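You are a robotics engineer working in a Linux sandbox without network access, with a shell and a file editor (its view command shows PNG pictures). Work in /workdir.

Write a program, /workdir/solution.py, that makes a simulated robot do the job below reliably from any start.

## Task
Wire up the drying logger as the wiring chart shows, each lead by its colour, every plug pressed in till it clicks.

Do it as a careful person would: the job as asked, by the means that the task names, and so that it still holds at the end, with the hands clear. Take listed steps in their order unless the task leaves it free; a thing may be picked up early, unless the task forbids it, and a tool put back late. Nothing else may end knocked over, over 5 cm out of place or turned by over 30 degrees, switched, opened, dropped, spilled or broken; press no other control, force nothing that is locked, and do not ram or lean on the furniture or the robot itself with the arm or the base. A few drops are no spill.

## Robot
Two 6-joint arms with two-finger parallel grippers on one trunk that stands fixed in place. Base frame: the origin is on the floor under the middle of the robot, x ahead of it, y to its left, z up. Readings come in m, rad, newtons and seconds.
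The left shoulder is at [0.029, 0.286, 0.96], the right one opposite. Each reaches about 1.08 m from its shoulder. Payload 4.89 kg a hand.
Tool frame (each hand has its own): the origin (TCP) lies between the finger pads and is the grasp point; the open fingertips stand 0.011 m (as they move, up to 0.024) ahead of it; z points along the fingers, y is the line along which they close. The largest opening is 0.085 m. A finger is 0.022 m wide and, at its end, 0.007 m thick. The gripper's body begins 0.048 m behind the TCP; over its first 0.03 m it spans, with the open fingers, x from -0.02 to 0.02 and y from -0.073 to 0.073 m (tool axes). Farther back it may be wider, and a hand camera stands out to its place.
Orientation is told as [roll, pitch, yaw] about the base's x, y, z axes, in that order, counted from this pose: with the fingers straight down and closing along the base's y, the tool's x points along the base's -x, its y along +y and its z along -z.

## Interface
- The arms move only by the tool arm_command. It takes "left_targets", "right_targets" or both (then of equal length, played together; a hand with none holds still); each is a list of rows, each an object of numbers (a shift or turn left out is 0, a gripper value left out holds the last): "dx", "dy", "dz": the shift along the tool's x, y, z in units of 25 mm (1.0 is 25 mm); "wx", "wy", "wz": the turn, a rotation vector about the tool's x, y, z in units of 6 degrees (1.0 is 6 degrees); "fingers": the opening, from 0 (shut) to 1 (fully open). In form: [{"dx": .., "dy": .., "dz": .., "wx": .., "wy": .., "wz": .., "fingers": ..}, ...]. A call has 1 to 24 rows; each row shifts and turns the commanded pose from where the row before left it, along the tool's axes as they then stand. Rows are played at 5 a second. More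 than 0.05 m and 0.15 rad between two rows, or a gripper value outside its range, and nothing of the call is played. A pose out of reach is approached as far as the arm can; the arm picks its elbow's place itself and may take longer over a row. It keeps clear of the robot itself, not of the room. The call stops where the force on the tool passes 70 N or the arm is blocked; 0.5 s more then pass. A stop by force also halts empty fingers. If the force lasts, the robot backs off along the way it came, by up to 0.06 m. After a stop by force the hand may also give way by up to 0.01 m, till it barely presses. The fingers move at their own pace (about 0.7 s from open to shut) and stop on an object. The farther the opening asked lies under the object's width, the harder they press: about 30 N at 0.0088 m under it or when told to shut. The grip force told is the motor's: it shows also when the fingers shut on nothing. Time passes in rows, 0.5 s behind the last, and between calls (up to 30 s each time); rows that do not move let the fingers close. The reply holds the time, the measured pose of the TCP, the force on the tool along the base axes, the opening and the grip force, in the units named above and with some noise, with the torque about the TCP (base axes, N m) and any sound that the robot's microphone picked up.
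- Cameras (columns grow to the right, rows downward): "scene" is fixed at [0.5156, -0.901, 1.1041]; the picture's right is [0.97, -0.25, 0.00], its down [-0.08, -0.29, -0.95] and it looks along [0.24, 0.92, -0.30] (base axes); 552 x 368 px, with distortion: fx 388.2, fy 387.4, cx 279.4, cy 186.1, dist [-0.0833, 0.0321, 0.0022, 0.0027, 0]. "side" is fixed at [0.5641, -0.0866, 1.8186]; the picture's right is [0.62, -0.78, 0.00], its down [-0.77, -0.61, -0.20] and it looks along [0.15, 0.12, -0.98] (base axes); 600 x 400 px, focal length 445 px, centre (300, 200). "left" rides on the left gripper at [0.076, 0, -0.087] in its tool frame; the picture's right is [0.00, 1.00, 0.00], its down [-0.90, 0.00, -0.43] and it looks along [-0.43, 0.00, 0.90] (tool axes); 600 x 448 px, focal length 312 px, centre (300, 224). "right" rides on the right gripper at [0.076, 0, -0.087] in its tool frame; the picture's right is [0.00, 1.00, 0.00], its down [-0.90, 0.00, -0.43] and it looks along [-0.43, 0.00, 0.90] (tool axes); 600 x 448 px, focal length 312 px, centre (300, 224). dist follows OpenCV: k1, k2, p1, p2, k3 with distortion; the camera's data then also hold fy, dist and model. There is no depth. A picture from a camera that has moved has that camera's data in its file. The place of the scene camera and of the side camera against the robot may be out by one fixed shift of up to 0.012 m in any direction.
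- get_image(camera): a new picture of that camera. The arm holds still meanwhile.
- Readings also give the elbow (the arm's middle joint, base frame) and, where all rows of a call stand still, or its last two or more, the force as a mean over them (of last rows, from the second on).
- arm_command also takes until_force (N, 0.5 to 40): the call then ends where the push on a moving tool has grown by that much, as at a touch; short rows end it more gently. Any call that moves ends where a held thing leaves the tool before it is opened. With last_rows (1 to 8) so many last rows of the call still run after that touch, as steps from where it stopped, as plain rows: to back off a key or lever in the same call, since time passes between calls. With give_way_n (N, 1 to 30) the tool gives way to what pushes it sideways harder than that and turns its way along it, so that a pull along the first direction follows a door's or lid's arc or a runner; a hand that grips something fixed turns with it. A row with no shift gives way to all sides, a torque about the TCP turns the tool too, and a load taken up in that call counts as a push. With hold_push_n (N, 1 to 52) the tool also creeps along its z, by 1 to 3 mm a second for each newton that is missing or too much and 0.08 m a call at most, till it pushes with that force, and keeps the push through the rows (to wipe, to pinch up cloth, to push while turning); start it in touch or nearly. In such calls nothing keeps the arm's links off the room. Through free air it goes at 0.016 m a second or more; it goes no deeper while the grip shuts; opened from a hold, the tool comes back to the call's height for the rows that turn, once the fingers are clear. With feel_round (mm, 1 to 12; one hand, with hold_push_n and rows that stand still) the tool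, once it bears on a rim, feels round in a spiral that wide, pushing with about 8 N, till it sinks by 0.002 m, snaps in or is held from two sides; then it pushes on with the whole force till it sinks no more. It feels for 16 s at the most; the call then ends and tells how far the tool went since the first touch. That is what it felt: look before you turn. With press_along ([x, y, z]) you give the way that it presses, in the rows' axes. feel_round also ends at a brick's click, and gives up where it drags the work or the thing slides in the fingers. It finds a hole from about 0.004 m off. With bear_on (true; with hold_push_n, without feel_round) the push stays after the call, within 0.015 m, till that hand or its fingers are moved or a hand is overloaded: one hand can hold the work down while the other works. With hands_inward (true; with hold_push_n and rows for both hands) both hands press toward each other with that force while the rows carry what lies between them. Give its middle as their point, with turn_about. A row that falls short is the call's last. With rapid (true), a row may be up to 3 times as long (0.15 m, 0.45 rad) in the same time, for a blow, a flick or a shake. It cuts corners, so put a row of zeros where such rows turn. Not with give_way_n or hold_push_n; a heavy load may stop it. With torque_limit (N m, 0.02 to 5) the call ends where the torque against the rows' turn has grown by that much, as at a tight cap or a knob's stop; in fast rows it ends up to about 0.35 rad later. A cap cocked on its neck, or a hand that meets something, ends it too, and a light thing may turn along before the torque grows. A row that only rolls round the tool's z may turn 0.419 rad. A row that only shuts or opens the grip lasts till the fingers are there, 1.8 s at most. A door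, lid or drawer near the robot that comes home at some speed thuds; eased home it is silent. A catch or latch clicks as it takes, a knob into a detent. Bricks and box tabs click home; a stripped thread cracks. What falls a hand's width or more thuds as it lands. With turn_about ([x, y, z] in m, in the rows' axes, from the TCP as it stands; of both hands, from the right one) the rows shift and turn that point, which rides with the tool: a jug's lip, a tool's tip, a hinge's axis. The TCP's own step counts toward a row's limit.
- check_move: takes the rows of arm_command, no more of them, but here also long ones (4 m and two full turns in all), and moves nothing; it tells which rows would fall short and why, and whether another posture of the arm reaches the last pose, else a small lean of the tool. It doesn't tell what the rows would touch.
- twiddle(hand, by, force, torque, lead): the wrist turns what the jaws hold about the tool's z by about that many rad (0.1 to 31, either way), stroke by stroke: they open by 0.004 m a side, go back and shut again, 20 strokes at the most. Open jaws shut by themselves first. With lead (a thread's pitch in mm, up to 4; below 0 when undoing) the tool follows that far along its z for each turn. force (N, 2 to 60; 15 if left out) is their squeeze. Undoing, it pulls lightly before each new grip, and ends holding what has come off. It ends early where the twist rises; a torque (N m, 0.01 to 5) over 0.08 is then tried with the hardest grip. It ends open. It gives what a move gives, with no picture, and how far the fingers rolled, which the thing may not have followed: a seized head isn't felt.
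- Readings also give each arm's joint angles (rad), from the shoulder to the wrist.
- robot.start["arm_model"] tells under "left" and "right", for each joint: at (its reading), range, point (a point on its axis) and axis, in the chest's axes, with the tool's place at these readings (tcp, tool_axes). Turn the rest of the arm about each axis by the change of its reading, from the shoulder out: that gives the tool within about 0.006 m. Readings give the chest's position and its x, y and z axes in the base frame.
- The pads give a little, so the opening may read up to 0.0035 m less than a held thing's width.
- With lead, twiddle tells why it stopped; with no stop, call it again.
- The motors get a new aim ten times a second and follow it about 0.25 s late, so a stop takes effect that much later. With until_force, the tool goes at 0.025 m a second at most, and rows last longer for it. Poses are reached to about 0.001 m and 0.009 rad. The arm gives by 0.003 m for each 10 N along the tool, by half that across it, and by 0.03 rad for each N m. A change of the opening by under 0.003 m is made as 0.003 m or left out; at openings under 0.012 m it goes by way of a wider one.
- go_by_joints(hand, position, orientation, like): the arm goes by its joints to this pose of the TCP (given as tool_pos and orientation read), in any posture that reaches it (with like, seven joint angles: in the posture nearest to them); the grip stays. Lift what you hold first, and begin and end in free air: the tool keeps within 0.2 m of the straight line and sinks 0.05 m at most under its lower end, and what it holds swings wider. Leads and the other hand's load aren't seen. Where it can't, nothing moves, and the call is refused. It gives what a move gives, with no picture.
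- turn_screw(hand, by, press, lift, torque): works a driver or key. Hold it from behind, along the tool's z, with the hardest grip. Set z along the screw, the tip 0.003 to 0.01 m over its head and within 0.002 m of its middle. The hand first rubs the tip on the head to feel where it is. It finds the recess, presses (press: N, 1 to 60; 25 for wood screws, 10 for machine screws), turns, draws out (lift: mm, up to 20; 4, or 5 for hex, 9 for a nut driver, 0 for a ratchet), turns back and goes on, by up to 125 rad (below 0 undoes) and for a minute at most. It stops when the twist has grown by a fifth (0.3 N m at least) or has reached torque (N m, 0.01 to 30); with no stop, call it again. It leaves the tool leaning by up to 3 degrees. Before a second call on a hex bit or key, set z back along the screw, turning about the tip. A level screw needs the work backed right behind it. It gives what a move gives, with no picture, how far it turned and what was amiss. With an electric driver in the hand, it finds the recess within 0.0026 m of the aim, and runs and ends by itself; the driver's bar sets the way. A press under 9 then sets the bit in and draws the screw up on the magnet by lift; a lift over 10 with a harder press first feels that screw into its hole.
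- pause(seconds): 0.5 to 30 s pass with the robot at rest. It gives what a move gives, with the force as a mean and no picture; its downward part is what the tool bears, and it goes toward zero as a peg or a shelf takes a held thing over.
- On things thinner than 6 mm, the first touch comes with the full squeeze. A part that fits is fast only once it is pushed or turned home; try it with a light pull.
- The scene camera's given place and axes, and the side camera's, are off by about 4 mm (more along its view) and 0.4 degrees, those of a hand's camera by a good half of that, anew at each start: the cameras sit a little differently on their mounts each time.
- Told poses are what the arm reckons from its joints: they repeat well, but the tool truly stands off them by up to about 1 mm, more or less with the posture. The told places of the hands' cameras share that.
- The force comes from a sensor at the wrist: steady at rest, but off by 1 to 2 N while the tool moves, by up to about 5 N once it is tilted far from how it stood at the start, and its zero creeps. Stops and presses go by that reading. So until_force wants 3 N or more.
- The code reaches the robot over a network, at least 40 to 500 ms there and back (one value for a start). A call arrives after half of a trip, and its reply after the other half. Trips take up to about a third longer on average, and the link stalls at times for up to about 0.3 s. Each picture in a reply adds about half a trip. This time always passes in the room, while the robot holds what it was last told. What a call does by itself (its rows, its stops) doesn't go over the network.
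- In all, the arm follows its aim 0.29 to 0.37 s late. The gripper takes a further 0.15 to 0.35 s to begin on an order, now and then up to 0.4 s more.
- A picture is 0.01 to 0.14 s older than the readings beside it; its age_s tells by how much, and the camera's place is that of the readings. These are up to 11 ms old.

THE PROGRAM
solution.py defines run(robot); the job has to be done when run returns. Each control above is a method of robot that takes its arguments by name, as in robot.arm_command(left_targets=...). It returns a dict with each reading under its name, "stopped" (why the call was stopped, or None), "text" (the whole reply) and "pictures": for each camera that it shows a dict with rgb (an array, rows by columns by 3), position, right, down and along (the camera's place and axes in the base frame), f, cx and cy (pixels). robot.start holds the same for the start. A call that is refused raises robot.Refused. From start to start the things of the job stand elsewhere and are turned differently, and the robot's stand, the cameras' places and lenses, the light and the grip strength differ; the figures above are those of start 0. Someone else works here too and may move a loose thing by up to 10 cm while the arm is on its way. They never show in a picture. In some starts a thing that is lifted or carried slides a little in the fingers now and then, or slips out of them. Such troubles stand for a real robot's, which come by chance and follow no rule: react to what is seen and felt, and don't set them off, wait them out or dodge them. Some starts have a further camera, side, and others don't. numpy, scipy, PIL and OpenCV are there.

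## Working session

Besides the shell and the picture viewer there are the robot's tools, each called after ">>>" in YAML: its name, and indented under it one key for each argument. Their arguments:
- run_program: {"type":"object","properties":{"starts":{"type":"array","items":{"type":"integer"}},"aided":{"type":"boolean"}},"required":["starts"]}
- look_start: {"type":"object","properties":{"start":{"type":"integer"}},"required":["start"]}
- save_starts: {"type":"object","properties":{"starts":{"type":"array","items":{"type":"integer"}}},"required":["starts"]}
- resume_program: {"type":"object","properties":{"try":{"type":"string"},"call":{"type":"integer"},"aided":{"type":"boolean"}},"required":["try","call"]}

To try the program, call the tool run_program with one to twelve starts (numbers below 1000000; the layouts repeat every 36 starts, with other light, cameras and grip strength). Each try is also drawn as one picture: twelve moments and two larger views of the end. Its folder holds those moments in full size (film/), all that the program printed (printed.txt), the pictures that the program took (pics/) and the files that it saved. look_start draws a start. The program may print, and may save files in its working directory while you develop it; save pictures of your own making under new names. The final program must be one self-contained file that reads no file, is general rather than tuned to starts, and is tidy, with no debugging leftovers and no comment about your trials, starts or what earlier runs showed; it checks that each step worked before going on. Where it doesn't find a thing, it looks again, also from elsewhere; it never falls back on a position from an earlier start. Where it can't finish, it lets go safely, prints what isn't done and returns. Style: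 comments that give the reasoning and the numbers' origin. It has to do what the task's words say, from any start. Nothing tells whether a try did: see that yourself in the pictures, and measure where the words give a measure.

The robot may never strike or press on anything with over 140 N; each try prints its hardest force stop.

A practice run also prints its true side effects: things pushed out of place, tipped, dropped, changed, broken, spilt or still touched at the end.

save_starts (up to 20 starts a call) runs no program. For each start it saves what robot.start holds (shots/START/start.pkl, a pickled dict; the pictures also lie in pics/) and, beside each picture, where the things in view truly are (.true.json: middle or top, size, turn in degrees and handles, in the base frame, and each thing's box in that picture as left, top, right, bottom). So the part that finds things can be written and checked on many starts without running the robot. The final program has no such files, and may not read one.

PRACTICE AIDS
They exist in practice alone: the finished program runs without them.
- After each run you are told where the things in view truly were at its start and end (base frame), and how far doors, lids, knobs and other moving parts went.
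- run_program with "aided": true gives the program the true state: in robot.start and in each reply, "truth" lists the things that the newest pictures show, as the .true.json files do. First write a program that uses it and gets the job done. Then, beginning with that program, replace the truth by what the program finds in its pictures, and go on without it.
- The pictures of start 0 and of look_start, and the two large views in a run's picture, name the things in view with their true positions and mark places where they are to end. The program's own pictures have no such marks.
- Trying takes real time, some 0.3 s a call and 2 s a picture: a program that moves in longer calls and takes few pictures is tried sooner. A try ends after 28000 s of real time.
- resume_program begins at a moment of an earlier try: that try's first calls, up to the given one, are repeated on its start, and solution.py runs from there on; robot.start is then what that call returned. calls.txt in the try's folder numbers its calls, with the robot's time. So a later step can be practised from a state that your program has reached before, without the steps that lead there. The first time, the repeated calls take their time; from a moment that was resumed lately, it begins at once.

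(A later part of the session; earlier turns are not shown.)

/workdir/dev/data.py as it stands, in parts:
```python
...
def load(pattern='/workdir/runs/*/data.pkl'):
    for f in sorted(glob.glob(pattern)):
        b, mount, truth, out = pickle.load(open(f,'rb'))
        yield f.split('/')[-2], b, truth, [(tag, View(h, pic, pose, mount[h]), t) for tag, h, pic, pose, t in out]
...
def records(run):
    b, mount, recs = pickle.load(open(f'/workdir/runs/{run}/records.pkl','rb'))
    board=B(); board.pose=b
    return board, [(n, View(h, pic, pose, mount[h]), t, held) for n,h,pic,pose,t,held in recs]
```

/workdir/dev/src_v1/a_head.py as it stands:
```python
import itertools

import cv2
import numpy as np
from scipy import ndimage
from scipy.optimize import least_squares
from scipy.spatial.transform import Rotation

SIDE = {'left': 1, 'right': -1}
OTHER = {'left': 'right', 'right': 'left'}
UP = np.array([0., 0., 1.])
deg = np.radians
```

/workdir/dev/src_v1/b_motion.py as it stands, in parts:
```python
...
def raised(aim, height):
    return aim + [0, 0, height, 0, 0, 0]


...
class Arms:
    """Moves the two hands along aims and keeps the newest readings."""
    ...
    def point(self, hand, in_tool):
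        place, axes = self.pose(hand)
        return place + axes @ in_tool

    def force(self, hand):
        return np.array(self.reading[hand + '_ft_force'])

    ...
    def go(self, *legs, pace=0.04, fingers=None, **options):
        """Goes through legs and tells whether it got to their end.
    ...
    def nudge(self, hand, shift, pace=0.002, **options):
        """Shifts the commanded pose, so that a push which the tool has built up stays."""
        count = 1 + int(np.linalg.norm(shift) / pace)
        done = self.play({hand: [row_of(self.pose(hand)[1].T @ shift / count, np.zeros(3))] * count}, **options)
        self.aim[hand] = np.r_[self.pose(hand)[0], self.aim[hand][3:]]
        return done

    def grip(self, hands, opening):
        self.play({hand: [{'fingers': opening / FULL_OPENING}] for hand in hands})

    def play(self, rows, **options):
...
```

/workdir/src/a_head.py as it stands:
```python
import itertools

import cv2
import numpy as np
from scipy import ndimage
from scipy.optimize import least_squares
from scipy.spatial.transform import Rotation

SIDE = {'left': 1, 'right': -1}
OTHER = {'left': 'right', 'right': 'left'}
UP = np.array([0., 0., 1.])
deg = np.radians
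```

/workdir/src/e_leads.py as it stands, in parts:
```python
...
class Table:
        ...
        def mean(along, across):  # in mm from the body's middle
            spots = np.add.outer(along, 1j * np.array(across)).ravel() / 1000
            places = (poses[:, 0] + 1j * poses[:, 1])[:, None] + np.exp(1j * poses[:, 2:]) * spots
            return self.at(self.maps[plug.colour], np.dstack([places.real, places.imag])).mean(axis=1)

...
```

>>> run_program:
  starts: [37,38,40,41,54,55,62,71]
  aided: true

```text
start 37: the program ran to its end; ended at 568 s after 265 calls; force stops 0; side effects: none; picture: runs/016_start37/film.png
truly, at the start (base frame, m): green lead middle [0.684, 0.167, 0.743]; green plug middle [0.802, 0.164, 0.746], turned -106.0 degrees; green plug middle [0.787, 0.11, 0.746], turned -106.0 degrees; blue lead middle [0.646, 0.314, 0.743]; blue plug middle [0.763, 0.33, 0.746], turned -96.0 degrees; blue plug middle [0.757, 0.274, 0.746], turned -96.0 degrees; white lead middle [0.665, -0.053, 0.743]; white plug middle [0.782, -0.036, 0.746], turned -96.0 degrees; white plug middle [0.776, -0.092, 0.746], turned -96.0 degrees; yellow lead middle [0.7, -0.351, 0.743]; yellow plug middle [0.815, -0.325, 0.746], turned -91.0 degrees; yellow plug middle [0.813, -0.381, 0.746], turned -91.0 degrees; red lead middle [0.632, -0.187, 0.742]; red plug middle [0.743, -0.147, 0.746], turned -84.0 degrees; red plug middle [0.749, -0.203, 0.746], turned -84.0 degrees
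truly, at the end (base frame, m): green lead middle [0.861, 0.221, 0.797]; green plug middle [0.885, 0.33, 0.797], turned 83.0 degrees; green plug middle [0.885, 0.115, 0.801], turned 105.0 degrees; blue lead middle [0.857, 0.108, 0.799]; blue plug middle [0.885, 0.215, 0.797], turned 82.0 degrees; blue plug middle [0.885, 0.001, 0.801], turned 105.0 degrees; white lead middle [0.858, -0.052, 0.792]; white plug middle [0.885, 0.039, 0.801], turned 82.0 degrees; white plug middle [0.885, -0.16, 0.799], turned 103.0 degrees; yellow lead middle [0.858, -0.146, 0.8]; yellow plug middle [0.885, -0.037, 0.801], turned 80.0 degrees; yellow plug middle [0.885, -0.255, 0.797], turned 99.0 degrees; red lead middle [0.866, -0.212, 0.81]; red plug middle [0.885, -0.075, 0.801], turned 81.0 degrees; red plug middle [0.885, -0.35, 0.797], turned 104.0 degrees
plugged 10 {'blue': 1, 'green': 1, 'white': 1, 'red': 1, 'yellow': 3}

start 38: the program ran to its end; ended at 510 s after 245 calls; force stops 0; side effects: none; picture: runs/016_start38/film.png
truly, at the start (base frame, m): green lead middle [0.634, 0.134, 0.744]; green plug middle [0.752, 0.149, 0.747], turned -98.0 degrees; green plug middle [0.744, 0.091, 0.746], turned -97.0 degrees; blue lead middle [0.654, 0.268, 0.743]; blue plug middle [0.77, 0.287, 0.746], turned -95.0 degrees; blue plug middle [0.765, 0.231, 0.746], turned -95.0 degrees; white lead middle [0.711, 0.088, 0.743]; white plug middle [0.824, 0.055, 0.746], turned -120.0 degrees; white plug middle [0.796, 0.007, 0.746], turned -120.0 degrees; yellow lead middle [0.615, -0.272, 0.742]; yellow plug middle [0.733, -0.263, 0.746], turned -100.0 degrees; yellow plug middle [0.724, -0.318, 0.746], turned -100.0 degrees; red lead middle [0.614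, -0.085, 0.742]; red plug middle [0.731, -0.098, 0.746], turned -110.0 degrees; red plug middle [0.712, -0.15, 0.746], turned -110.0 degrees
truly, at the end (base frame, m): green lead middle [0.852, 0.221, 0.801]; green plug middle [0.885, 0.33, 0.797], turned 79.0 degrees; green plug middle [0.885, 0.115, 0.801], turned 109.0 degrees; blue lead middle [0.859, 0.102, 0.795]; blue plug middle [0.885, 0.215, 0.797], turned 82.0 degrees; blue plug middle [0.885, 0.001, 0.802], turned 106.0 degrees; white lead middle [0.855, -0.06, 0.798]; white plug middle [0.885, 0.039, 0.801], turned 84.0 degrees; white plug middle [0.885, -0.16, 0.797], turned 102.0 degrees; yellow lead middle [0.861, -0.135, 0.793]; yellow plug middle [0.885, -0.037, 0.801], turned 81.0 degrees; yellow plug middle [0.885, -0.255, 0.797], turned 103.0 degrees; red lead middle [0.866, -0.212, 0.808]; red plug middle [0.885, -0.075, 0.801], turned 79.0 degrees; red plug middle [0.885, -0.35, 0.797], turned 100.0 degrees
plugged 10 {'blue': 1, 'green': 2, 'white': 1, 'red': 1, 'yellow': 1}

start 40: the program ran to its end; ended at 593 s after 266 calls; force stops 0; side effects: none; picture: runs/016_start40/film.png
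truly, at the start (base frame, m): green lead middle [0.64, 0.182, 0.743]; green plug middle [0.757, 0.169, 0.746], turned -110.0 degrees; green plug middle [0.738, 0.116, 0.746], turned -110.0 degrees; blue lead middle [0.681, 0.327, 0.743]; blue plug middle [0.79, 0.371, 0.746], turned -82.0 degrees; blue plug middle [0.798, 0.316, 0.746], turned -82.0 degrees; white lead middle [0.683, -0.013, 0.743]; white plug middle [0.798, -0.037, 0.746], turned -115.0 degrees; white plug middle [0.774, -0.088, 0.746], turned -115.0 degrees; yellow lead middle [0.695, -0.364, 0.743]; yellow plug middle [0.808, -0.329, 0.746], turned -87.0 degrees; yellow plug middle [0.811, -0.385, 0.746], turned -87.0 degrees; red lead middle [0.7, -0.194, 0.743]; red plug middle [0.818, -0.192, 0.746], turned -103.0 degrees; red plug middle [0.806, -0.247, 0.746], turned -103.0 degrees
truly, at the end (base frame, m): green lead middle [0.86, 0.221, 0.797]; green plug middle [0.885, 0.33, 0.797], turned 81.0 degrees; green plug middle [0.885, 0.115, 0.801], turned 103.0 degrees; blue lead middle [0.858, 0.108, 0.799]; blue plug middle [0.885, 0.215, 0.797], turned 83.0 degrees; blue plug middle [0.885, 0.001, 0.801], turned 101.0 degrees; white lead middle [0.857, -0.051, 0.792]; white plug middle [0.885, 0.039, 0.801], turned 81.0 degrees; white plug middle [0.885, -0.16, 0.797], turned 103.0 degrees; yellow lead middle [0.858, -0.146, 0.799]; yellow plug middle [0.885, -0.037, 0.801], turned 79.0 degrees; yellow plug middle [0.885, -0.255, 0.797], turned 98.0 degrees; red lead middle [0.869, -0.212, 0.807]; red plug middle [0.885, -0.075, 0.801], turned 82.0 degrees; red plug middle [0.885, -0.35, 0.797], turned 99.0 degrees
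plugged 10 {'blue': 2, 'green': 1, 'white': 1, 'red': 1, 'yellow': 3}

start 41: the program ran to its end; ended at 505 s after 267 calls; force stops 0; side effects: none; picture: runs/016_start41/film.png
truly, at the start (base frame, m): green lead middle [0.687, 0.076, 0.743]; green plug middle [0.796, 0.128, 0.746], turned -75.0 degrees; green plug middle [0.804, 0.073, 0.746], turned -84.0 degrees; blue lead middle [0.594, 0.298, 0.74]; blue plug middle [0.706, 0.336, 0.746], turned -85.0 degrees; blue plug middle [0.711, 0.282, 0.746], turned -85.0 degrees; white lead middle [0.661, 0.041, 0.743]; white plug middle [0.781, 0.023, 0.747], turned -108.0 degrees; white plug middle [0.755, -0.022, 0.746], turned -110.0 degrees; yellow lead middle [0.691, -0.382, 0.743]; yellow plug middle [0.774, -0.298, 0.746], turned -59.0 degrees; yellow plug middle [0.803, -0.345, 0.746], turned -59.0 degrees; red lead middle [0.644, -0.084, 0.743]; red plug middle [0.762, -0.092, 0.746], turned -107.0 degrees; red plug middle [0.745, -0.145, 0.746], turned -107.0 degrees
truly, at the end (base frame, m): green lead middle [0.86, 0.221, 0.797]; green plug middle [0.885, 0.33, 0.797], turned 82.0 degrees; green plug middle [0.885, 0.115, 0.801], turned 102.0 degrees; blue lead middle [0.86, 0.101, 0.794]; blue plug middle [0.885, 0.215, 0.797], turned 83.0 degrees; blue plug middle [0.885, 0.001, 0.801], turned 106.0 degrees; white lead middle [0.857, -0.06, 0.797]; white plug middle [0.885, 0.039, 0.801], turned 84.0 degrees; white plug middle [0.885, -0.16, 0.797], turned 103.0 degrees; yellow lead middle [0.862, -0.146, 0.798]; yellow plug middle [0.885, -0.037, 0.802], turned 84.0 degrees; yellow plug middle [0.885, -0.255, 0.797], turned 99.0 degrees; red lead middle [0.869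, -0.212, 0.807]; red plug middle [0.885, -0.075, 0.801], turned 80.0 degrees; red plug middle [0.885, -0.35, 0.797], turned 99.0 degrees
plugged 10 {'blue': 1, 'green': 1, 'white': 2, 'red': 1, 'yellow': 2}

start 54: the program ran to its end; ended at 485 s after 262 calls; force stops 0; side effects: none; picture: runs/016_start54/film.png
truly, at the start (base frame, m): green lead middle [0.657, 0.211, 0.743]; green plug middle [0.774, 0.198, 0.746], turned -111.0 degrees; green plug middle [0.755, 0.145, 0.746], turned -110.0 degrees; blue lead middle [0.64, 0.319, 0.744]; blue plug middle [0.764, 0.329, 0.746], turned -97.0 degrees; blue plug middle [0.742, 0.265, 0.747], turned -102.0 degrees; white lead middle [0.662, -0.06, 0.743]; white plug middle [0.75, 0.025, 0.746], turned -60.0 degrees; white plug middle [0.769, -0.028, 0.746], turned -56.0 degrees; yellow lead middle [0.624, -0.289, 0.742]; yellow plug middle [0.742, -0.29, 0.746], turned -104.0 degrees; yellow plug middle [0.728, -0.344, 0.746], turned -104.0 degrees; red lead middle [0.707, -0.167, 0.744]; red plug middle [0.794, -0.089, 0.746], turned -64.0 degrees; red plug middle [0.822, -0.138, 0.746], turned -64.0 degrees
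truly, at the end (base frame, m): green lead middle [0.859, 0.222, 0.797]; green plug middle [0.885, 0.33, 0.797], turned 82.0 degrees; green plug middle [0.885, 0.115, 0.801], turned 101.0 degrees; blue lead middle [0.859, 0.101, 0.794]; blue plug middle [0.885, 0.215, 0.797], turned 83.0 degrees; blue plug middle [0.885, 0.001, 0.801], turned 107.0 degrees; white lead middle [0.854, -0.061, 0.798]; white plug middle [0.885, 0.039, 0.801], turned 79.0 degrees; white plug middle [0.885, -0.16, 0.797], turned 100.0 degrees; yellow lead middle [0.858, -0.139, 0.793]; yellow plug middle [0.885, -0.037, 0.801], turned 82.0 degrees; yellow plug middle [0.885, -0.255, 0.797], turned 100.0 degrees; red lead middle [0.864, -0.212, 0.81]; red plug middle [0.885, -0.075, 0.801], turned 81.0 degrees; red plug middle [0.885, -0.35, 0.797], turned 106.0 degrees
plugged 10 {'blue': 1, 'green': 1, 'white': 2, 'red': 1, 'yellow': 1}

start 55: the program ran to its end; ended at 485 s after 245 calls; force stops 0; side effects: none; picture: runs/016_start55/film.png
truly, at the start (base frame, m): green lead middle [0.697, 0.145, 0.744]; green plug middle [0.813, 0.162, 0.746], turned -94.0 degrees; green plug middle [0.809, 0.107, 0.747], turned -94.0 degrees; blue lead middle [0.629, 0.345, 0.742]; blue plug middle [0.747, 0.339, 0.746], turned -107.0 degrees; blue plug middle [0.73, 0.286, 0.746], turned -107.0 degrees; white lead middle [0.711, 0.098, 0.743]; white plug middle [0.821, 0.051, 0.746], turned -127.0 degrees; white plug middle [0.783, 0.008, 0.746], turned -124.0 degrees; yellow lead middle [0.683, -0.267, 0.744]; yellow plug middle [0.796, -0.304, 0.746], turned -120.0 degrees; yellow plug middle [0.767, -0.35, 0.746], turned -121.0 degrees; red lead middle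 [0.646, -0.158, 0.743]; red plug middle [0.735, -0.079, 0.746], turned -61.0 degrees; red plug middle [0.759, -0.13, 0.746], turned -61.0 degrees
truly, at the end (base frame, m): green lead middle [0.86, 0.221, 0.797]; green plug middle [0.885, 0.33, 0.797], turned 81.0 degrees; green plug middle [0.885, 0.115, 0.801], turned 101.0 degrees; blue lead middle [0.858, 0.107, 0.799]; blue plug middle [0.885, 0.215, 0.797], turned 85.0 degrees; blue plug middle [0.885, 0.001, 0.801], turned 104.0 degrees; white lead middle [0.858, -0.052, 0.792]; white plug middle [0.885, 0.039, 0.801], turned 82.0 degrees; white plug middle [0.885, -0.16, 0.797], turned 104.0 degrees; yellow lead middle [0.859, -0.136, 0.794]; yellow plug middle [0.885, -0.037, 0.801], turned 84.0 degrees; yellow plug middle [0.885, -0.255, 0.797], turned 102.0 degrees; red lead middle [0.866, -0.212, 0.811]; red plug middle [0.885, -0.075, 0.801], turned 79.0 degrees; red plug middle [0.885, -0.35, 0.797], turned 98.0 degrees
plugged 10 {'blue': 1, 'green': 1, 'white': 1, 'red': 2, 'yellow': 1}

start 62: the program ran to its end; ended at 600 s after 270 calls; force stops 0; side effects: none; picture: runs/016_start62/film.png
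truly, at the start (base frame, m): green lead middle [0.677, 0.058, 0.743]; green plug middle [0.77, 0.131, 0.746], turned -66.0 degrees; green plug middle [0.793, 0.08, 0.746], turned -66.0 degrees; blue lead middle [0.701, 0.216, 0.743]; blue plug middle [0.781, 0.303, 0.746], turned -56.0 degrees; blue plug middle [0.812, 0.256, 0.746], turned -56.0 degrees; white lead middle [0.673, -0.059, 0.743]; white plug middle [0.754, 0.026, 0.746], turned -58.0 degrees; white plug middle [0.784, -0.021, 0.746], turned -58.0 degrees; yellow lead middle [0.684, -0.368, 0.743]; yellow plug middle [0.777, -0.312, 0.746], turned -69.0 degrees; yellow plug middle [0.795, -0.328, 0.746], turned -64.0 degrees; red lead middle [0.709, -0.239, 0.743]; red plug middle [0.809, -0.174, 0.746], turned -72.0 degrees; red plug middle [0.825, -0.227, 0.746], turned -71.0 degrees
truly, at the end (base frame, m): green lead middle [0.859, 0.222, 0.797]; green plug middle [0.885, 0.33, 0.797], turned 81.0 degrees; green plug middle [0.885, 0.115, 0.801], turned 101.0 degrees; blue lead middle [0.86, 0.108, 0.798]; blue plug middle [0.885, 0.215, 0.797], turned 83.0 degrees; blue plug middle [0.885, 0.001, 0.801], turned 103.0 degrees; white lead middle [0.857, -0.053, 0.792]; white plug middle [0.885, 0.039, 0.801], turned 81.0 degrees; white plug middle [0.885, -0.16, 0.797], turned 98.0 degrees; yellow lead middle [0.858, -0.146, 0.799]; yellow plug middle [0.885, -0.037, 0.801], turned 79.0 degrees; yellow plug middle [0.885, -0.255, 0.797], turned 99.0 degrees; red lead middle [0.869, -0.212, 0.808]; red plug middle [0.885, -0.075, 0.801], turned 82.0 degrees; red plug middle [0.885, -0.35, 0.797], turned 97.0 degrees
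plugged 10 {'blue': 2, 'green': 2, 'white': 1, 'red': 1, 'yellow': 2}

start 71: the program ran to its end; ended at 601 s after 266 calls; force stops 0; side effects: none; picture: runs/016_start71/film.png
truly, at the start (base frame, m): green lead middle [0.703, 0.14, 0.743]; green plug middle [0.801, 0.204, 0.747], turned -73.0 degrees; green plug middle [0.823, 0.15, 0.746], turned -72.0 degrees; blue lead middle [0.704, 0.21, 0.744]; blue plug middle [0.78, 0.299, 0.746], turned -53.0 degrees; blue plug middle [0.814, 0.255, 0.746], turned -55.0 degrees; white lead middle [0.689, 0.011, 0.743]; white plug middle [0.803, 0.041, 0.746], turned -89.0 degrees; white plug middle [0.804, -0.015, 0.746], turned -89.0 degrees; yellow lead middle [0.679, -0.353, 0.743]; yellow plug middle [0.793, -0.324, 0.746], turned -90.0 degrees; yellow plug middle [0.793, -0.38, 0.746], turned -90.0 degrees; red lead middle [0.658, -0.203, 0.743]; red plug middle [0.74, -0.118, 0.746], turned -57.0 degrees; red plug middle [0.77, -0.165, 0.746], turned -57.0 degrees
truly, at the end (base frame, m): green lead middle [0.861, 0.221, 0.797]; green plug middle [0.885, 0.33, 0.797], turned 82.0 degrees; green plug middle [0.885, 0.115, 0.801], turned 102.0 degrees; blue lead middle [0.861, 0.107, 0.798]; blue plug middle [0.885, 0.215, 0.797], turned 84.0 degrees; blue plug middle [0.885, 0.001, 0.801], turned 101.0 degrees; white lead middle [0.856, -0.054, 0.792]; white plug middle [0.885, 0.039, 0.801], turned 83.0 degrees; white plug middle [0.885, -0.16, 0.797], turned 105.0 degrees; yellow lead middle [0.857, -0.146, 0.8]; yellow plug middle [0.885, -0.037, 0.801], turned 80.0 degrees; yellow plug middle [0.885, -0.255, 0.797], turned 99.0 degrees; red lead middle [0.866, -0.212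, 0.81]; red plug middle [0.885, -0.075, 0.801], turned 81.0 degrees; red plug middle [0.885, -0.35, 0.797], turned 99.0 degrees
plugged 10 {'blue': 2, 'green': 2, 'white': 1, 'red': 1, 'yellow': 2}
```

```bash
cd /workdir && for s in 37 38 40 41 54 55 62 71; do echo "== $s"; grep -E "SHOULDER|NO CLICK|TROUBLE|EMPTY|stopped|rock|width|shift|pull free" runs/016_start$s/log.txt | cut -c1-170; grep snap runs/016_start$s/log.txt | awk '{printf "%s ", $3} END {print ""}'; done
```

```text
== 37
shift right y(0.8133,-0.3257)@-2 -> y(0.7853,-0.2857)@-10
shift right y(0.7873,-0.2867)@4 -> y(0.7653,-0.2667)@0
30 30 20 20 40 20 30 20 30 20 
== 38
shift left g(0.7524,0.1501)@-8 -> g(0.7059,0.1901)@10
20 30 20 20 20 20 20 20 30 30 
== 40
shift right y(0.8079,-0.3299)@2 -> y(0.7649,-0.2699)@0
shift left b(0.7974,0.3161)@8 -> b(0.7649,0.2961)@10
shift right y(0.7669,-0.2704)@16 -> y(0.7449,-0.2504)@10
20 20 20 20 30 20 20 20 20 20 
== 41
shift right y(0.7747,-0.2984)@32 -> y(0.7452,-0.2584)@10
shift left w(0.7807,0.0221)@-16 -> w(0.7504,0.0912)@6
20 20 40 30 20 20 30 30 20 20 
== 54
shift right w(0.7690,-0.0264)@34 -> w(0.7712,-0.1329)@26
20 20 20 20 20 20 20 20 20 20 
== 55
shift right r(0.7577,-0.1308)@30 -> r(0.7384,-0.3042)@-28
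30 20 20 20 40 20 30 20 20 20 
== 62
shift left b(0.8117,0.2558)@32 -> b(0.7847,0.2558)@10
shift right y(0.7757,-0.3127)@20 -> y(0.7647,-0.2727)@0
shift left g(0.7917,0.0793)@22 -> g(0.7647,0.0793)@0
20 20 30 20 20 20 20 20 20 20 
== 71
shift right y(0.7928,-0.3253)@0 -> y(0.7848,-0.2853)@-10
shift left g(0.8003,0.2032)@18 -> g(0.7572,0.2481)@34
shift left b(0.8138,0.2537)@34 -> b(0.7848,0.2137)@10
20 30 20 20 30 20 20 30 20 20 
```

View /workdir/runs/016_start37/film.png

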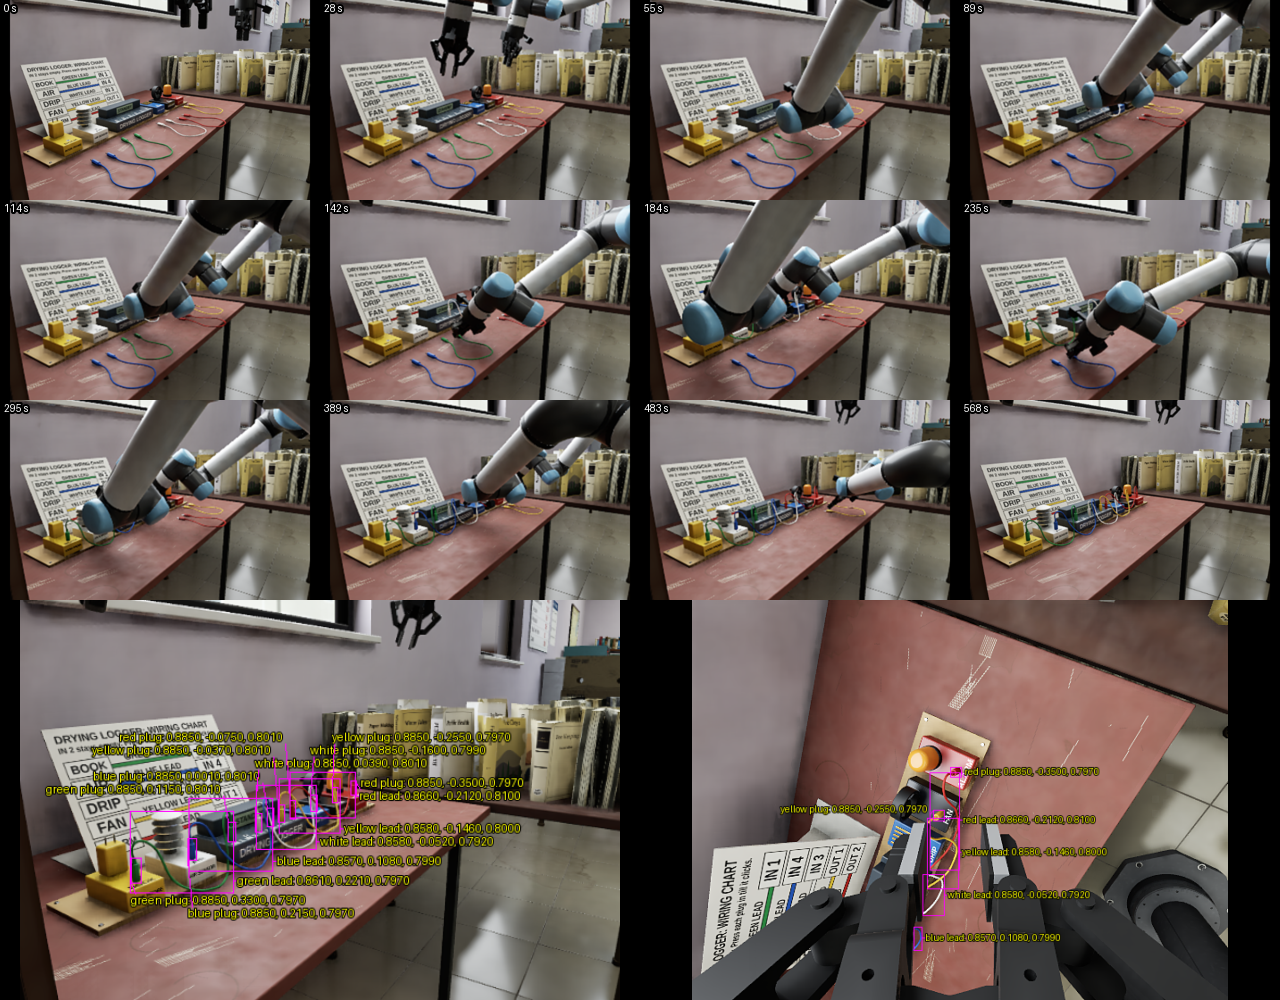

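```bash
cd /workdir && sed -n 1,32p runs/016_start37/log.txt | cut -c1-220; grep -n "snap" runs/016_start37/calls.txt | head -5; sed -n 55,75p runs/016_start37/calls.txt | cut -c1-200
```

```text
board [ 0.8853  0.0198  0.7397 -0.0009] score 3.072252 65 11
--- step at call 20, clock 31.2
plugs {'blue': [b(0.7623,0.3303)@-4, b(0.7568,0.2748)@-6], 'green': [g(0.7858,0.1103)@-16, g(0.8018,0.1638)@-14], 'white': [w(0.7818,-0.0362)@-4, w(0.7768,-0.0917)@-6], 'red': [r(0.7478,-0.2032)@6, r(0.7418,-0.1477)@8], 
   [23] sight left w(0.7810,-0.0362)@-4 crowd 0 score 0.84/0.83 err [ 1.  -0.3] 2 90
pick left w(0.7810,-0.0362)@-4 floor 0.7
make room left [ 0.    0.07  0.   -0.45  0.   -0.35]
   [32] sight right w(0.7761,-0.0920)@-16 crowd 0 score 0.95/0.64 err [ 1.2 -0.2] 0 90
pick right w(0.7761,-0.0920)@-16 floor 0.7
   [41] inhand left along -0.1 across -0.3 side 0.4 tilt 2 80.0
ring left [0.3 0.2 0. ]
   [42] inhand right along -1.3 across -0.4 side 0.8 tilt 1 101.0
ring right [-0.3 -0.3  0. ]
  push left 5 [ 0.4  4.2 -0.6] 0.0 
  push left 5 [-0.4 -0.  -1.7] -1.5 
  push left 11 [ 0.2 -0.3 -7.3] 5.2 
  push right 5 [-1.4  4.  -1.7] 0.5 
  push right 5 [ 0.4  0.2 -3.8] -0.3 
  push right 11 [ 0.4  0.3 -7.2] 5.0 
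  push left 20 [  0.9  -0.5 -10. ] 17.7 
  push left 30 [  1.3  -0.6 -18.3] 26.6 snap
  push right 20 [  1.6   0.3 -10.9] 21.4 
  push right 30 [  1.6   0.5 -18. ] 29.7 snap
--- step at call 64, clock 127.2
plugs {'blue': [b(0.7568,0.2743)@-6, b(0.7628,0.3298)@-6], 'green': [g(0.7863,0.1098)@-16, g(0.8013,0.1638)@-14], 'red': [r(0.7478,-0.2032)@6, r(0.7413,-0.1477)@8], 'yellow': [y(0.8133,-0.3257)@-2, y(0.8138,-0.3822)@-4]}
   [67] sight right g(0.7850,0.1096)@-16 crowd 0 score 0.80/0.41 err [ 0.1 -0.9] 0 90
pick right g(0.7850,0.1096)@-16 floor 0.6
make room right [ 0.   -0.07  0.    0.54  0.    0.7 ]
   [76] sight left g(0.8009,0.1636)@-6 crowd 0 score 0.87/0.44 err [-0.1  0.4] 1 90
pick left g(0.8009,0.1636)@-6 floor 0.7
   [85] inhand right along 2.4 across -0.7 side 0.5 tilt 2 105.0
ring right [-0.3 -0.   0. ]
   [86] inhand left along 0.1 across 0.5 side 0.2 tilt 1 83.0
55 111.1 s arm_command
56 113.7 s arm_command
57 116.0 s arm_command
58 118.1 s arm_command
59 120.5 s arm_command
60 122.4 s arm_command
61 124.5 s arm_command
62 127.2 s arm_command
63 127.5 s get_image
64 128.0 s get_image
65 134.7 s arm_command
66 138.0 s arm_command
67 138.3 s get_image
68 140.4 s arm_command
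69 142.3 s arm_command
70 144.8 s arm_command
71 145.9 s arm_command
72 147.4 s arm_command
73 148.9 s arm_command
74 152.0 s arm_command
75 156.4 s arm_command
```

```bash
cd /workdir && python - <<'E'
import pickle, numpy as np
for s in (37,38,41):
    pose,mount,rec=pickle.load(open(f'runs/016_start{s}/records.pkl','rb'))
    print(s)
    seen={}
    for n,h,pic,p,truth,held in rec:
        for t in truth or []:
            if 'plug' in t['name'] and abs(t['centre'][0]-.885)<.003 and t['centre'][2]<.81:
                seen.setdefault((t['name'],round(t['centre'][1],2)),[]).append((n,t['centre'][2],t['tilt']))
    for k,v in seen.items(): print(k, sorted(set(x[1:] for x in v)), v[0], v[-1])
print(truth[0])
E
```

```text
37
('white plug', 0.04) [(0.801, 0)] (63, 0.801, 0) (263, 0.801, 0)
('white plug', -0.16) [(0.799, 0), (0.799, 2)] (63, 0.799, 2) (263, 0.799, 0)
('green plug', 0.33) [(0.797, 1), (0.797, 2)] (103, 0.797, 2) (263, 0.797, 1)
('green plug', 0.12) [(0.801, 0)] (103, 0.801, 0) (263, 0.801, 0)
('blue plug', 0.21) [(0.797, 0)] (151, 0.797, 0) (263, 0.797, 0)
('blue plug', 0.0) [(0.801, 1)] (151, 0.801, 1) (263, 0.801, 1)
('red plug', -0.07) [(0.801, 0)] (194, 0.801, 0) (263, 0.801, 0)
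('red plug', -0.35) [(0.797, 0), (0.797, 1)] (194, 0.797, 1) (263, 0.797, 0)
('yellow plug', -0.04) [(0.801, 1)] (262, 0.801, 1) (263, 0.801, 1)
('yellow plug', -0.26) [(0.797, 1)] (262, 0.797, 1) (263, 0.797, 1)
38
('blue plug', 0.21) [(0.797, 0)] (61, 0.797, 0) (243, 0.797, 0)
('blue plug', 0.0) [(0.802, 0), (0.802, 1)] (61, 0.802, 1) (243, 0.802, 0)
('yellow plug', -0.04) [(0.801, 1)] (101, 0.801, 1) (243, 0.801, 1)
('yellow plug', -0.26) [(0.797, 0), (0.797, 1)] (101, 0.797, 1) (243, 0.797, 0)
('red plug', -0.07) [(0.801, 0)] (143, 0.801, 0) (243, 0.801, 0)
('red plug', -0.35) [(0.797, 0), (0.797, 1)] (143, 0.797, 1) (243, 0.797, 0)
('green plug', 0.33) [(0.797, 1)] (198, 0.797, 1) (243, 0.797, 1)
('green plug', 0.12) [(0.801, 0)] (198, 0.801, 0) (243, 0.801, 0)
('white plug', 0.04) [(0.801, 1)] (242, 0.801, 1) (243, 0.801, 1)
('white plug', -0.16) [(0.797, 1)] (242, 0.797, 1) (243, 0.797, 1)
41
('red plug', -0.07) [(0.801, 0), (0.801, 1)] (62, 0.801, 1) (265, 0.801, 0)
('red plug', -0.35) [(0.797, 0), (0.797, 1)] (62, 0.797, 1) (265, 0.797, 0)
('blue plug', 0.21) [(0.797, 0), (0.797, 2)] (111, 0.797, 2) (265, 0.797, 0)
('blue plug', 0.0) [(0.801, 0), (0.801, 1)] (111, 0.801, 1) (265, 0.801, 0)
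('yellow plug', -0.04) [(0.802, 1)] (167, 0.802, 1) (265, 0.802, 1)
('yellow plug', -0.26) [(0.797, 0)] (167, 0.797, 0) (265, 0.797, 0)
('green plug', 0.33) [(0.797, 1)] (223, 0.797, 1) (265, 0.797, 1)
('green plug', 0.12) [(0.801, 0)] (223, 0.801, 0) (265, 0.801, 0)
('white plug', 0.04) [(0.801, 1)] (264, 0.801, 1) (265, 0.801, 1)
('white plug', -0.16) [(0.797, 0)] (264, 0.797, 0) (265, 0.797, 0)
{'name': 'green lead', 'centre': [0.86, 0.221, 0.797], 'corners': [[0.887, 0.331, 0.831], [0.886, 0.33, 0.821], [0.885, 0.115, 0.825], [0.886, 0.114, 0.834]], 'top_z': 0.85}
```

```bash
cd /workdir && for s in 37 38 41 54; do echo "== $s"; grep -E "push (left|right) (20|30|40)" runs/016_start$s/log.txt | sed 's/  push //; s/  */ /g' | tr '\n' ';'; echo; done; grep -h "inhand" runs/016_start*/log.txt | awk '{print $5,$7,$9,$11}' | python -c "
import sys,numpy as np
a=np.loadtxt(sys.stdin); print(len(a), a.mean(0), a.std(0), a.min(0), a.max(0))"; grep -h "sight" runs/016_start*/log.txt | sed 's/.*err//; s/[][]/ /g' | python -c "
import sys,numpy as np
a=np.array([l.split() for l in sys.stdin if l.strip()],float); print(len(a), a.mean(0), a.std(0), a.min(0), a.max(0))"
```

```text
== 37
left 20 [ 0.9 -0.5 -10. ] 17.7 ;left 30 [ 1.3 -0.6 -18.3] 26.6 snap;right 20 [ 1.6 0.3 -10.9] 21.4 ;right 30 [ 1.6 0.5 -18. ] 29.7 snap;right 20 [ 0.6 -0.1 -14.1] 13.4 snap;left 20 [ 0.8 -0.1 -13.9] 12.9 snap;right 20 [ 2.3 0.7 -8.6] 2.0 ;right 30 [ 3. 0.9 -10.3] 22.9 ;right 40 [ 2.8 0.6 -19.5] 32.9 snap;left 20 [ 0.3 0. -13.9] 15.4 snap;left 20 [ 0.2 -0.2 -9.7] 16.7 ;left 30 [ 1.4 -0.6 -18. ] 26.6 snap;right 20 [ 1.3 0.1 -15.6] 20.5 snap;left 20 [ 0.4 -0.3 -12.3] 14.3 ;left 30 [ 1.1 -0.3 -16. ] 25.1 snap;right 20 [ 0.6 -0.2 -14.1] 18.3 snap;
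== 38
right 20 [ 0.9 -0.3 -13.6] 15.1 snap;left 20 [ 1.6 -0.5 -11.9] 13.5 ;left 30 [ 2.1 -0.9 -17.6] 24.7 snap;left 20 [ 0.1 -0.8 -14. ] 14.0 snap;right 20 [ 0.2 -0.4 -13.9] 13.9 snap;left 20 [ 1.1 -0.8 -14.1] 13.5 snap;right 20 [ 0.5 -0. -14.6] 20.7 snap;right 20 [ -1.2 -0.3 -13.8] 11.3 snap;left 20 [ 0.9 -0.7 -14. ] 18.1 snap;right 20 [ 0.1 -0.2 -9.4] 18.1 ;right 30 [ 1.3 -0.2 -18.2] 25.9 snap;left 20 [ 1.5 -0.8 -10. ] 22.2 ;left 30 [ 1.4 -0.6 -18.3] 27.7 snap;
== 41
left 20 [ -1.4 0.3 -14.2] 12.6 snap;right 20 [ 0.9 0.1 -14.8] 22.6 snap;right 20 [ 1.2 0.5 -9.3] 1.2 ;right 30 [ 1.9 0.6 -10.2] 24.6 ;right 40 [ 2.1 0.5 -20.1] 36.5 snap;left 20 [ 2.2 0. -11.1] -2.3 ;left 30 [ 2.1 -0.1 -14.4] 16.7 snap;left 20 [ 1.1 -0.3 -13.6] 15.2 snap;right 20 [ -0.9 -0.3 -14.6] 21.5 snap;right 20 [ 0.6 0.6 -10.2] 19.3 ;right 30 [ 0.9 0.4 -19.9] 28.8 snap;left 20 [ 1.5 -0.3 -13. ] 23.8 ;left 30 [ 1.8 -0.2 -20.5] 33.3 snap;right 20 [ -0.6 0.2 -13.9] 17.4 snap;left 20 [ 0.4 -0.6 -14.1] 15.4 snap;
== 54
right 20 [ -0.5 0.5 -13.9] 14.2 snap;left 20 [ 0.6 -0.4 -14. ] 18.5 snap;right 20 [ -1.3 -0.1 -13.8] 14.7 snap;left 20 [ 0.5 -0.1 -14.2] 18.1 snap;left 20 [ -0.5 -0.5 -14.1] 11.9 snap;right 20 [ -1.6 -0.3 -13.9] 21.9 snap;left 20 [ 0.5 -0.8 -14.1] 11.1 snap;right 20 [ -0.7 0.1 -14.3] 23.7 snap;left 20 [ -0.6 -0.3 -14. ] 14.3 snap;right 20 [ -0.5 -0.1 -13.9] 15.9 snap;
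80 [ 0.57375 -0.2125   0.055    0.8875 ] [0.79698553 0.55842972 0.52414216 1.02461883] [-1.3 -1.8 -1.2  0. ] [2.5 1.  1.3 7. ]
101 [-2.03960396e-01  7.82178218e-02  5.94059406e-02  8.99009901e+01] [0.6466855  0.64110115 0.94210405 0.43383965] [-1.7 -1.9 -4.  87. ] [ 1.8  1.5  2.  90. ]
```

```bash
cd /workdir && cat > dev/x3.py <<'E'

def run(robot):
    np.set_printoptions(precision=4, suppress=True, linewidth=250)
    arms = Arms(robot)
    def tell(tag):
        r = arms.reading
        t = [x for x in robot.get_image(camera='scene').get('truth', []) if x['name'] == 'white plug' and x['centre'][1] < -0.1]
        print(tag, arms.pose('right')[0], arms.force('right'), r['right_grip_force'], r.get('heard'), (r['stopped'] or '')[:160], [(x['centre'], x['tilt']) for x in t])
    tell('start')
    for i in range(3):
        arms.nudge('right', -0.003 * UP, pace=0.0015, until_force=15); tell('push')
    arms.grip(['right'], 0.024); tell('open')
E
cat src/a_head.py src/b_motion.py dev/x3.py > solution.py
```

```text
(no output)
```

>>> resume_program:
  try: "016_start37"
  call: 58
  aided: true

```text
start 37: the program ran to its end; ended at 127 s after 9 calls; force stops 0; side effects: none; picture: runs/017_start37/film.png
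truly, at the start (base frame, m): green lead middle [0.684, 0.167, 0.743]; green plug middle [0.802, 0.164, 0.746], turned -106.0 degrees; green plug middle [0.787, 0.11, 0.746], turned -106.0 degrees; blue lead middle [0.646, 0.314, 0.743]; blue plug middle [0.763, 0.33, 0.746], turned -96.0 degrees; blue plug middle [0.757, 0.274, 0.746], turned -96.0 degrees; white lead middle [0.665, -0.053, 0.743]; white plug middle [0.782, -0.036, 0.746], turned -96.0 degrees; white plug middle [0.776, -0.092, 0.746], turned -96.0 degrees; yellow lead middle [0.7, -0.351, 0.743]; yellow plug middle [0.815, -0.325, 0.746], turned -91.0 degrees; yellow plug middle [0.813, -0.381, 0.746], turned -91.0 degrees; red lead middle [0.632, -0.187, 0.742]; red plug middle [0.743, -0.147, 0.746], turned -84.0 degrees; red plug middle [0.749, -0.203, 0.746], turned -84.0 degrees
truly, at the end (base frame, m): green lead middle [0.684, 0.167, 0.743]; green plug middle [0.802, 0.164, 0.746], turned -106.0 degrees; green plug middle [0.787, 0.11, 0.746], turned -106.0 degrees; blue lead middle [0.646, 0.314, 0.743]; blue plug middle [0.763, 0.33, 0.746], turned -96.0 degrees; blue plug middle [0.757, 0.274, 0.746], turned -96.0 degrees; white lead middle [0.857, -0.061, 0.797]; white plug middle [0.885, 0.039, 0.801], turned 81.0 degrees; white plug middle [0.886, -0.16, 0.799], turned 103.0 degrees; yellow lead middle [0.7, -0.351, 0.743]; yellow plug middle [0.815, -0.325, 0.746], turned -91.0 degrees; yellow plug middle [0.813, -0.381, 0.746], turned -91.0 degrees; red lead middle [0.632, -0.187, 0.742]; red plug middle [0.743, -0.147, 0.746], turned -84.0 degrees; red plug middle [0.749, -0.203, 0.746], turned -84.0 degrees; wiring chart middle [1.119, 0.096, 0.873], turned -92.0 degrees
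start [ 0.8671 -0.1634  0.8096] [-4.1 -1.1 29.7] 26.9 snap  [([0.886, -0.16, 0.799], 2)]
push [ 0.8671 -0.1634  0.8096] [-5.  -1.4 34.7] 26.5 None  [([0.886, -0.16, 0.799], 2)]
push [ 0.867  -0.1635  0.8095] [-5.7 -1.8 39.5] 26.7 None  [([0.886, -0.16, 0.799], 2)]
push [ 0.8669 -0.1635  0.8094] [-6.3 -1.9 44.3] 26.7 None  [([0.886, -0.16, 0.799], 1)]
open [ 0.8669 -0.1635  0.8095] [ 0.  -0.1 -0.2] 0.0 None  [([0.886, -0.16, 0.799], 2)]
```

```bash
cd /workdir && cat > dev/x3.py <<'E'

def run(robot):
    np.set_printoptions(precision=4, suppress=True, linewidth=250)
    arms = Arms(robot)
    def tell(tag):
        r = arms.reading
        t = [x for x in robot.get_image(camera='scene').get('truth', []) if x['name'] == 'white plug' and x['centre'][1] < -0.1]
        print(tag, arms.pose('right')[0], arms.force('right'), r['right_grip_force'], r['right_gripper_width'], r.get('heard'), (r['stopped'] or '')[:160], [(x['centre'], x['tilt']) for x in t])
    place, axes = arms.pose('right')
    arms.aim['right'] = np.r_[place, deg(10), deg(45), 0]
    print('heel', arms.point('right', np.array([0.011, 0., 0.024])))
    arms.grip(['right'], 0.024); tell('open')
    arms.go({'right': raised(arms.aim['right'], 0.008)}, pace=0.004); tell('up')
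    arms.grip(['right'], 0); tell('shut')
    arms.nudge('right', -0.012 * UP, pace=0.002, until_force=20); tell('push')
    arms.nudge('right', -0.008 * UP, pace=0.002, until_force=30); tell('push')
    arms.grip(['right'], 0.024); tell('open')
E
cat src/a_head.py src/b_motion.py dev/x3.py > solution.py
```

```text
(no output)
```

>>> resume_program:
  try: "016_start37"
  call: 58
  aided: true

```text
start 37: the program ran to its end; ended at 133 s after 12 calls; force stops 0; side effects: none; picture: runs/018_start37/film.png
truly, at the start (base frame, m): green lead middle [0.684, 0.167, 0.743]; green plug middle [0.802, 0.164, 0.746], turned -106.0 degrees; green plug middle [0.787, 0.11, 0.746], turned -106.0 degrees; blue lead middle [0.646, 0.314, 0.743]; blue plug middle [0.763, 0.33, 0.746], turned -96.0 degrees; blue plug middle [0.757, 0.274, 0.746], turned -96.0 degrees; white lead middle [0.665, -0.053, 0.743]; white plug middle [0.782, -0.036, 0.746], turned -96.0 degrees; white plug middle [0.776, -0.092, 0.746], turned -96.0 degrees; yellow lead middle [0.7, -0.351, 0.743]; yellow plug middle [0.815, -0.325, 0.746], turned -91.0 degrees; yellow plug middle [0.813, -0.381, 0.746], turned -91.0 degrees; red lead middle [0.632, -0.187, 0.742]; red plug middle [0.743, -0.147, 0.746], turned -84.0 degrees; red plug middle [0.749, -0.203, 0.746], turned -84.0 degrees
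truly, at the end (base frame, m): green lead middle [0.684, 0.167, 0.743]; green plug middle [0.802, 0.164, 0.746], turned -106.0 degrees; green plug middle [0.787, 0.11, 0.746], turned -106.0 degrees; blue lead middle [0.646, 0.314, 0.743]; blue plug middle [0.763, 0.33, 0.746], turned -96.0 degrees; blue plug middle [0.757, 0.274, 0.746], turned -96.0 degrees; white lead middle [0.857, -0.061, 0.797]; white plug middle [0.885, 0.039, 0.801], turned 81.0 degrees; white plug middle [0.885, -0.16, 0.799], turned 103.0 degrees; yellow lead middle [0.7, -0.351, 0.743]; yellow plug middle [0.815, -0.325, 0.746], turned -91.0 degrees; yellow plug middle [0.813, -0.381, 0.746], turned -91.0 degrees; red lead middle [0.632, -0.187, 0.742]; red plug middle [0.743, -0.147, 0.746], turned -84.0 degrees; red plug middle [0.749, -0.203, 0.746], turned -84.0 degrees; wiring chart middle [1.119, 0.096, 0.873], turned -92.0 degrees
heel [ 0.8768 -0.1617  0.7851]
open [ 0.8671 -0.1635  0.8096] [ 0.1  0.  -0.2] 0.1 0.0241 None  [([0.886, -0.16, 0.799], 2)]
up [ 0.868  -0.1633  0.8098] [ 1.1  0.9 15.9] 0.6 0.0241 None  [([0.886, -0.16, 0.799], 2)]
shut [ 0.8675 -0.1635  0.8101] [-0.7  0.8 15.8] 26.7 0.0128 None  [([0.885, -0.16, 0.799], 1)]
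push [ 0.8676 -0.1635  0.8101] [0.8 0.4 2. ] 26.8 0.0128 None stopped in row 7 (right hand): the force on the tool changed by as much as was asked; the commanded pose now lies on the row's line, as far along as the tool go [([0.886, -0.16, 0.799], 1)]
push [ 0.8675 -0.1635  0.8101] [-2.3 -0.3 15.5] 26.5 0.0128 None  [([0.885, -0.16, 0.799], 1)]
open [ 0.8675 -0.1635  0.8099] [ 0.   0.2 -0.5] 0.1 0.0235 None  [([0.885, -0.16, 0.799], 1)]
```

```bash
cd /workdir && cat > dev/x3.py <<'E'

def run(robot):
    np.set_printoptions(precision=4, suppress=True, linewidth=250)
    arms = Arms(robot)
    def tell(tag, full=False):
        r = arms.reading
        t = [x for x in robot.get_image(camera='scene').get('truth', []) if x['name'] == 'white plug' and x['centre'][1] < -0.1]
        print(tag, arms.pose('right')[0], arms.force('right'), r['right_gripper_width'], r.get('heard'), (r['stopped'] or '')[:400], [(x['centre'], x['tilt']) for x in t])
        if full: print([l for l in r['text'].splitlines() if not l.startswith(('left_', 'right_', 'chest', 'truth'))][:6], list(r.keys()))
    tell('start', True)
    place, axes = arms.pose('right')
    arms.aim['right'] = np.r_[place, deg(10), deg(45), 0]
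    arms.grip(['right'], 0.024); tell('open')
    arms.play({'right': [{'dx': 0}] * 3}); tell('still')
    goal = raised(arms.aim['right'], 0.008)
    for i in range(4):
        arms.go({'right': goal}, pace=0.004); tell('up')
    arms.grip(['right'], 0); tell('shut')
    arms.nudge('right', -0.012 * UP, pace=0.002, until_force=20); tell('push')
    arms.nudge('right', -0.008 * UP, pace=0.002, until_force=30); tell('push')
    arms.grip(['right'], 0.024); tell('open')
E
cat src/a_head.py src/b_motion.py dev/x3.py > solution.py
```

```text
(no output)
```

>>> resume_program:
  try: "016_start37"
  call: 58
  aided: true

```text
start 37: the program ran to its end; ended at 140 s after 21 calls; force stops 0; side effects: none; picture: runs/019_start37/film.png
truly, at the start (base frame, m): green lead middle [0.684, 0.167, 0.743]; green plug middle [0.802, 0.164, 0.746], turned -106.0 degrees; green plug middle [0.787, 0.11, 0.746], turned -106.0 degrees; blue lead middle [0.646, 0.314, 0.743]; blue plug middle [0.763, 0.33, 0.746], turned -96.0 degrees; blue plug middle [0.757, 0.274, 0.746], turned -96.0 degrees; white lead middle [0.665, -0.053, 0.743]; white plug middle [0.782, -0.036, 0.746], turned -96.0 degrees; white plug middle [0.776, -0.092, 0.746], turned -96.0 degrees; yellow lead middle [0.7, -0.351, 0.743]; yellow plug middle [0.815, -0.325, 0.746], turned -91.0 degrees; yellow plug middle [0.813, -0.381, 0.746], turned -91.0 degrees; red lead middle [0.632, -0.187, 0.742]; red plug middle [0.743, -0.147, 0.746], turned -84.0 degrees; red plug middle [0.749, -0.203, 0.746], turned -84.0 degrees
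truly, at the end (base frame, m): green lead middle [0.684, 0.167, 0.743]; green plug middle [0.802, 0.164, 0.746], turned -106.0 degrees; green plug middle [0.787, 0.11, 0.746], turned -106.0 degrees; blue lead middle [0.646, 0.314, 0.743]; blue plug middle [0.763, 0.33, 0.746], turned -96.0 degrees; blue plug middle [0.757, 0.274, 0.746], turned -96.0 degrees; white lead middle [0.857, -0.061, 0.797]; white plug middle [0.885, 0.039, 0.801], turned 81.0 degrees; white plug middle [0.885, -0.16, 0.797], turned 103.0 degrees; yellow lead middle [0.7, -0.351, 0.743]; yellow plug middle [0.815, -0.325, 0.746], turned -91.0 degrees; yellow plug middle [0.813, -0.381, 0.746], turned -91.0 degrees; red lead middle [0.632, -0.187, 0.742]; red plug middle [0.743, -0.147, 0.746], turned -84.0 degrees; red plug middle [0.749, -0.203, 0.746], turned -84.0 degrees; wiring chart middle [1.119, 0.096, 0.873], turned -92.0 degrees
start [ 0.8671 -0.1634  0.8096] [-4.1 -1.1 29.7] 0.0128 snap  [([0.886, -0.16, 0.799], 2)]
['clock: 118.1', "right joints allow a turn about the tool's z of: [2.967, -2.967]", 'heard: snap'] ['stopped', 'text', 'clock', 'left_tool_pos', 'left_orientation', 'left_ft_force', 'left_wrist_torque', 'left_gripper_width', 'left_grip_force', 'left_joint angles', 'left_elbow', 'right_tool_pos', 'right_orientation', 'right_ft_force', 'right_wrist_torque', 'right_gripper_width', 'right_grip_force', 'right_joint angles', 'right_elbow', "right joints allow a turn about the tool's z of", 'chest position', 'chest axes', 'heard', 'truth', 'pictures', 'arm_model']
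open [ 0.8671 -0.1635  0.8096] [-0.3 -0.1 -0.6] 0.0241 None  [([0.886, -0.16, 0.799], 2)]
still [ 0.8672 -0.1635  0.8096] [-0.3  0.1 -0.6] 0.0241 None  [([0.886, -0.16, 0.799], 2)]
up [ 0.8679 -0.1635  0.8098] [ 0.8  1.1 15.9] 0.0241 None  [([0.886, -0.16, 0.799], 2)]
up [ 0.8672 -0.1634  0.8097] [0.9 1.1 2.6] 0.0241 None  [([0.886, -0.16, 0.799], 2)]
up [ 0.8664 -0.1639  0.8154] [-0.1  0.  -0.8] 0.0241 None  [([0.886, -0.16, 0.799], 2)]
up [ 0.8673 -0.1635  0.8177] [-0.3  0.  -0.9] 0.0241 None  [([0.886, -0.16, 0.799], 2)]
shut [ 0.8672 -0.1634  0.8177] [-0.5  0.1 -0.8] 0.0128 None  [([0.886, -0.16, 0.799], 2)]
push [ 0.867  -0.1633  0.816 ] [-2.  -0.6 16.9] 0.0128 None  [([0.886, -0.16, 0.797], 2)]
push [ 0.8672 -0.1632  0.8124] [-3.1 -0.9 25.3] 0.0128 None  [([0.886, -0.16, 0.797], 1)]
open [ 0.867  -0.1633  0.8122] [-0.1  0.1 -0.4] 0.0235 None  [([0.885, -0.16, 0.797], 1)]
```

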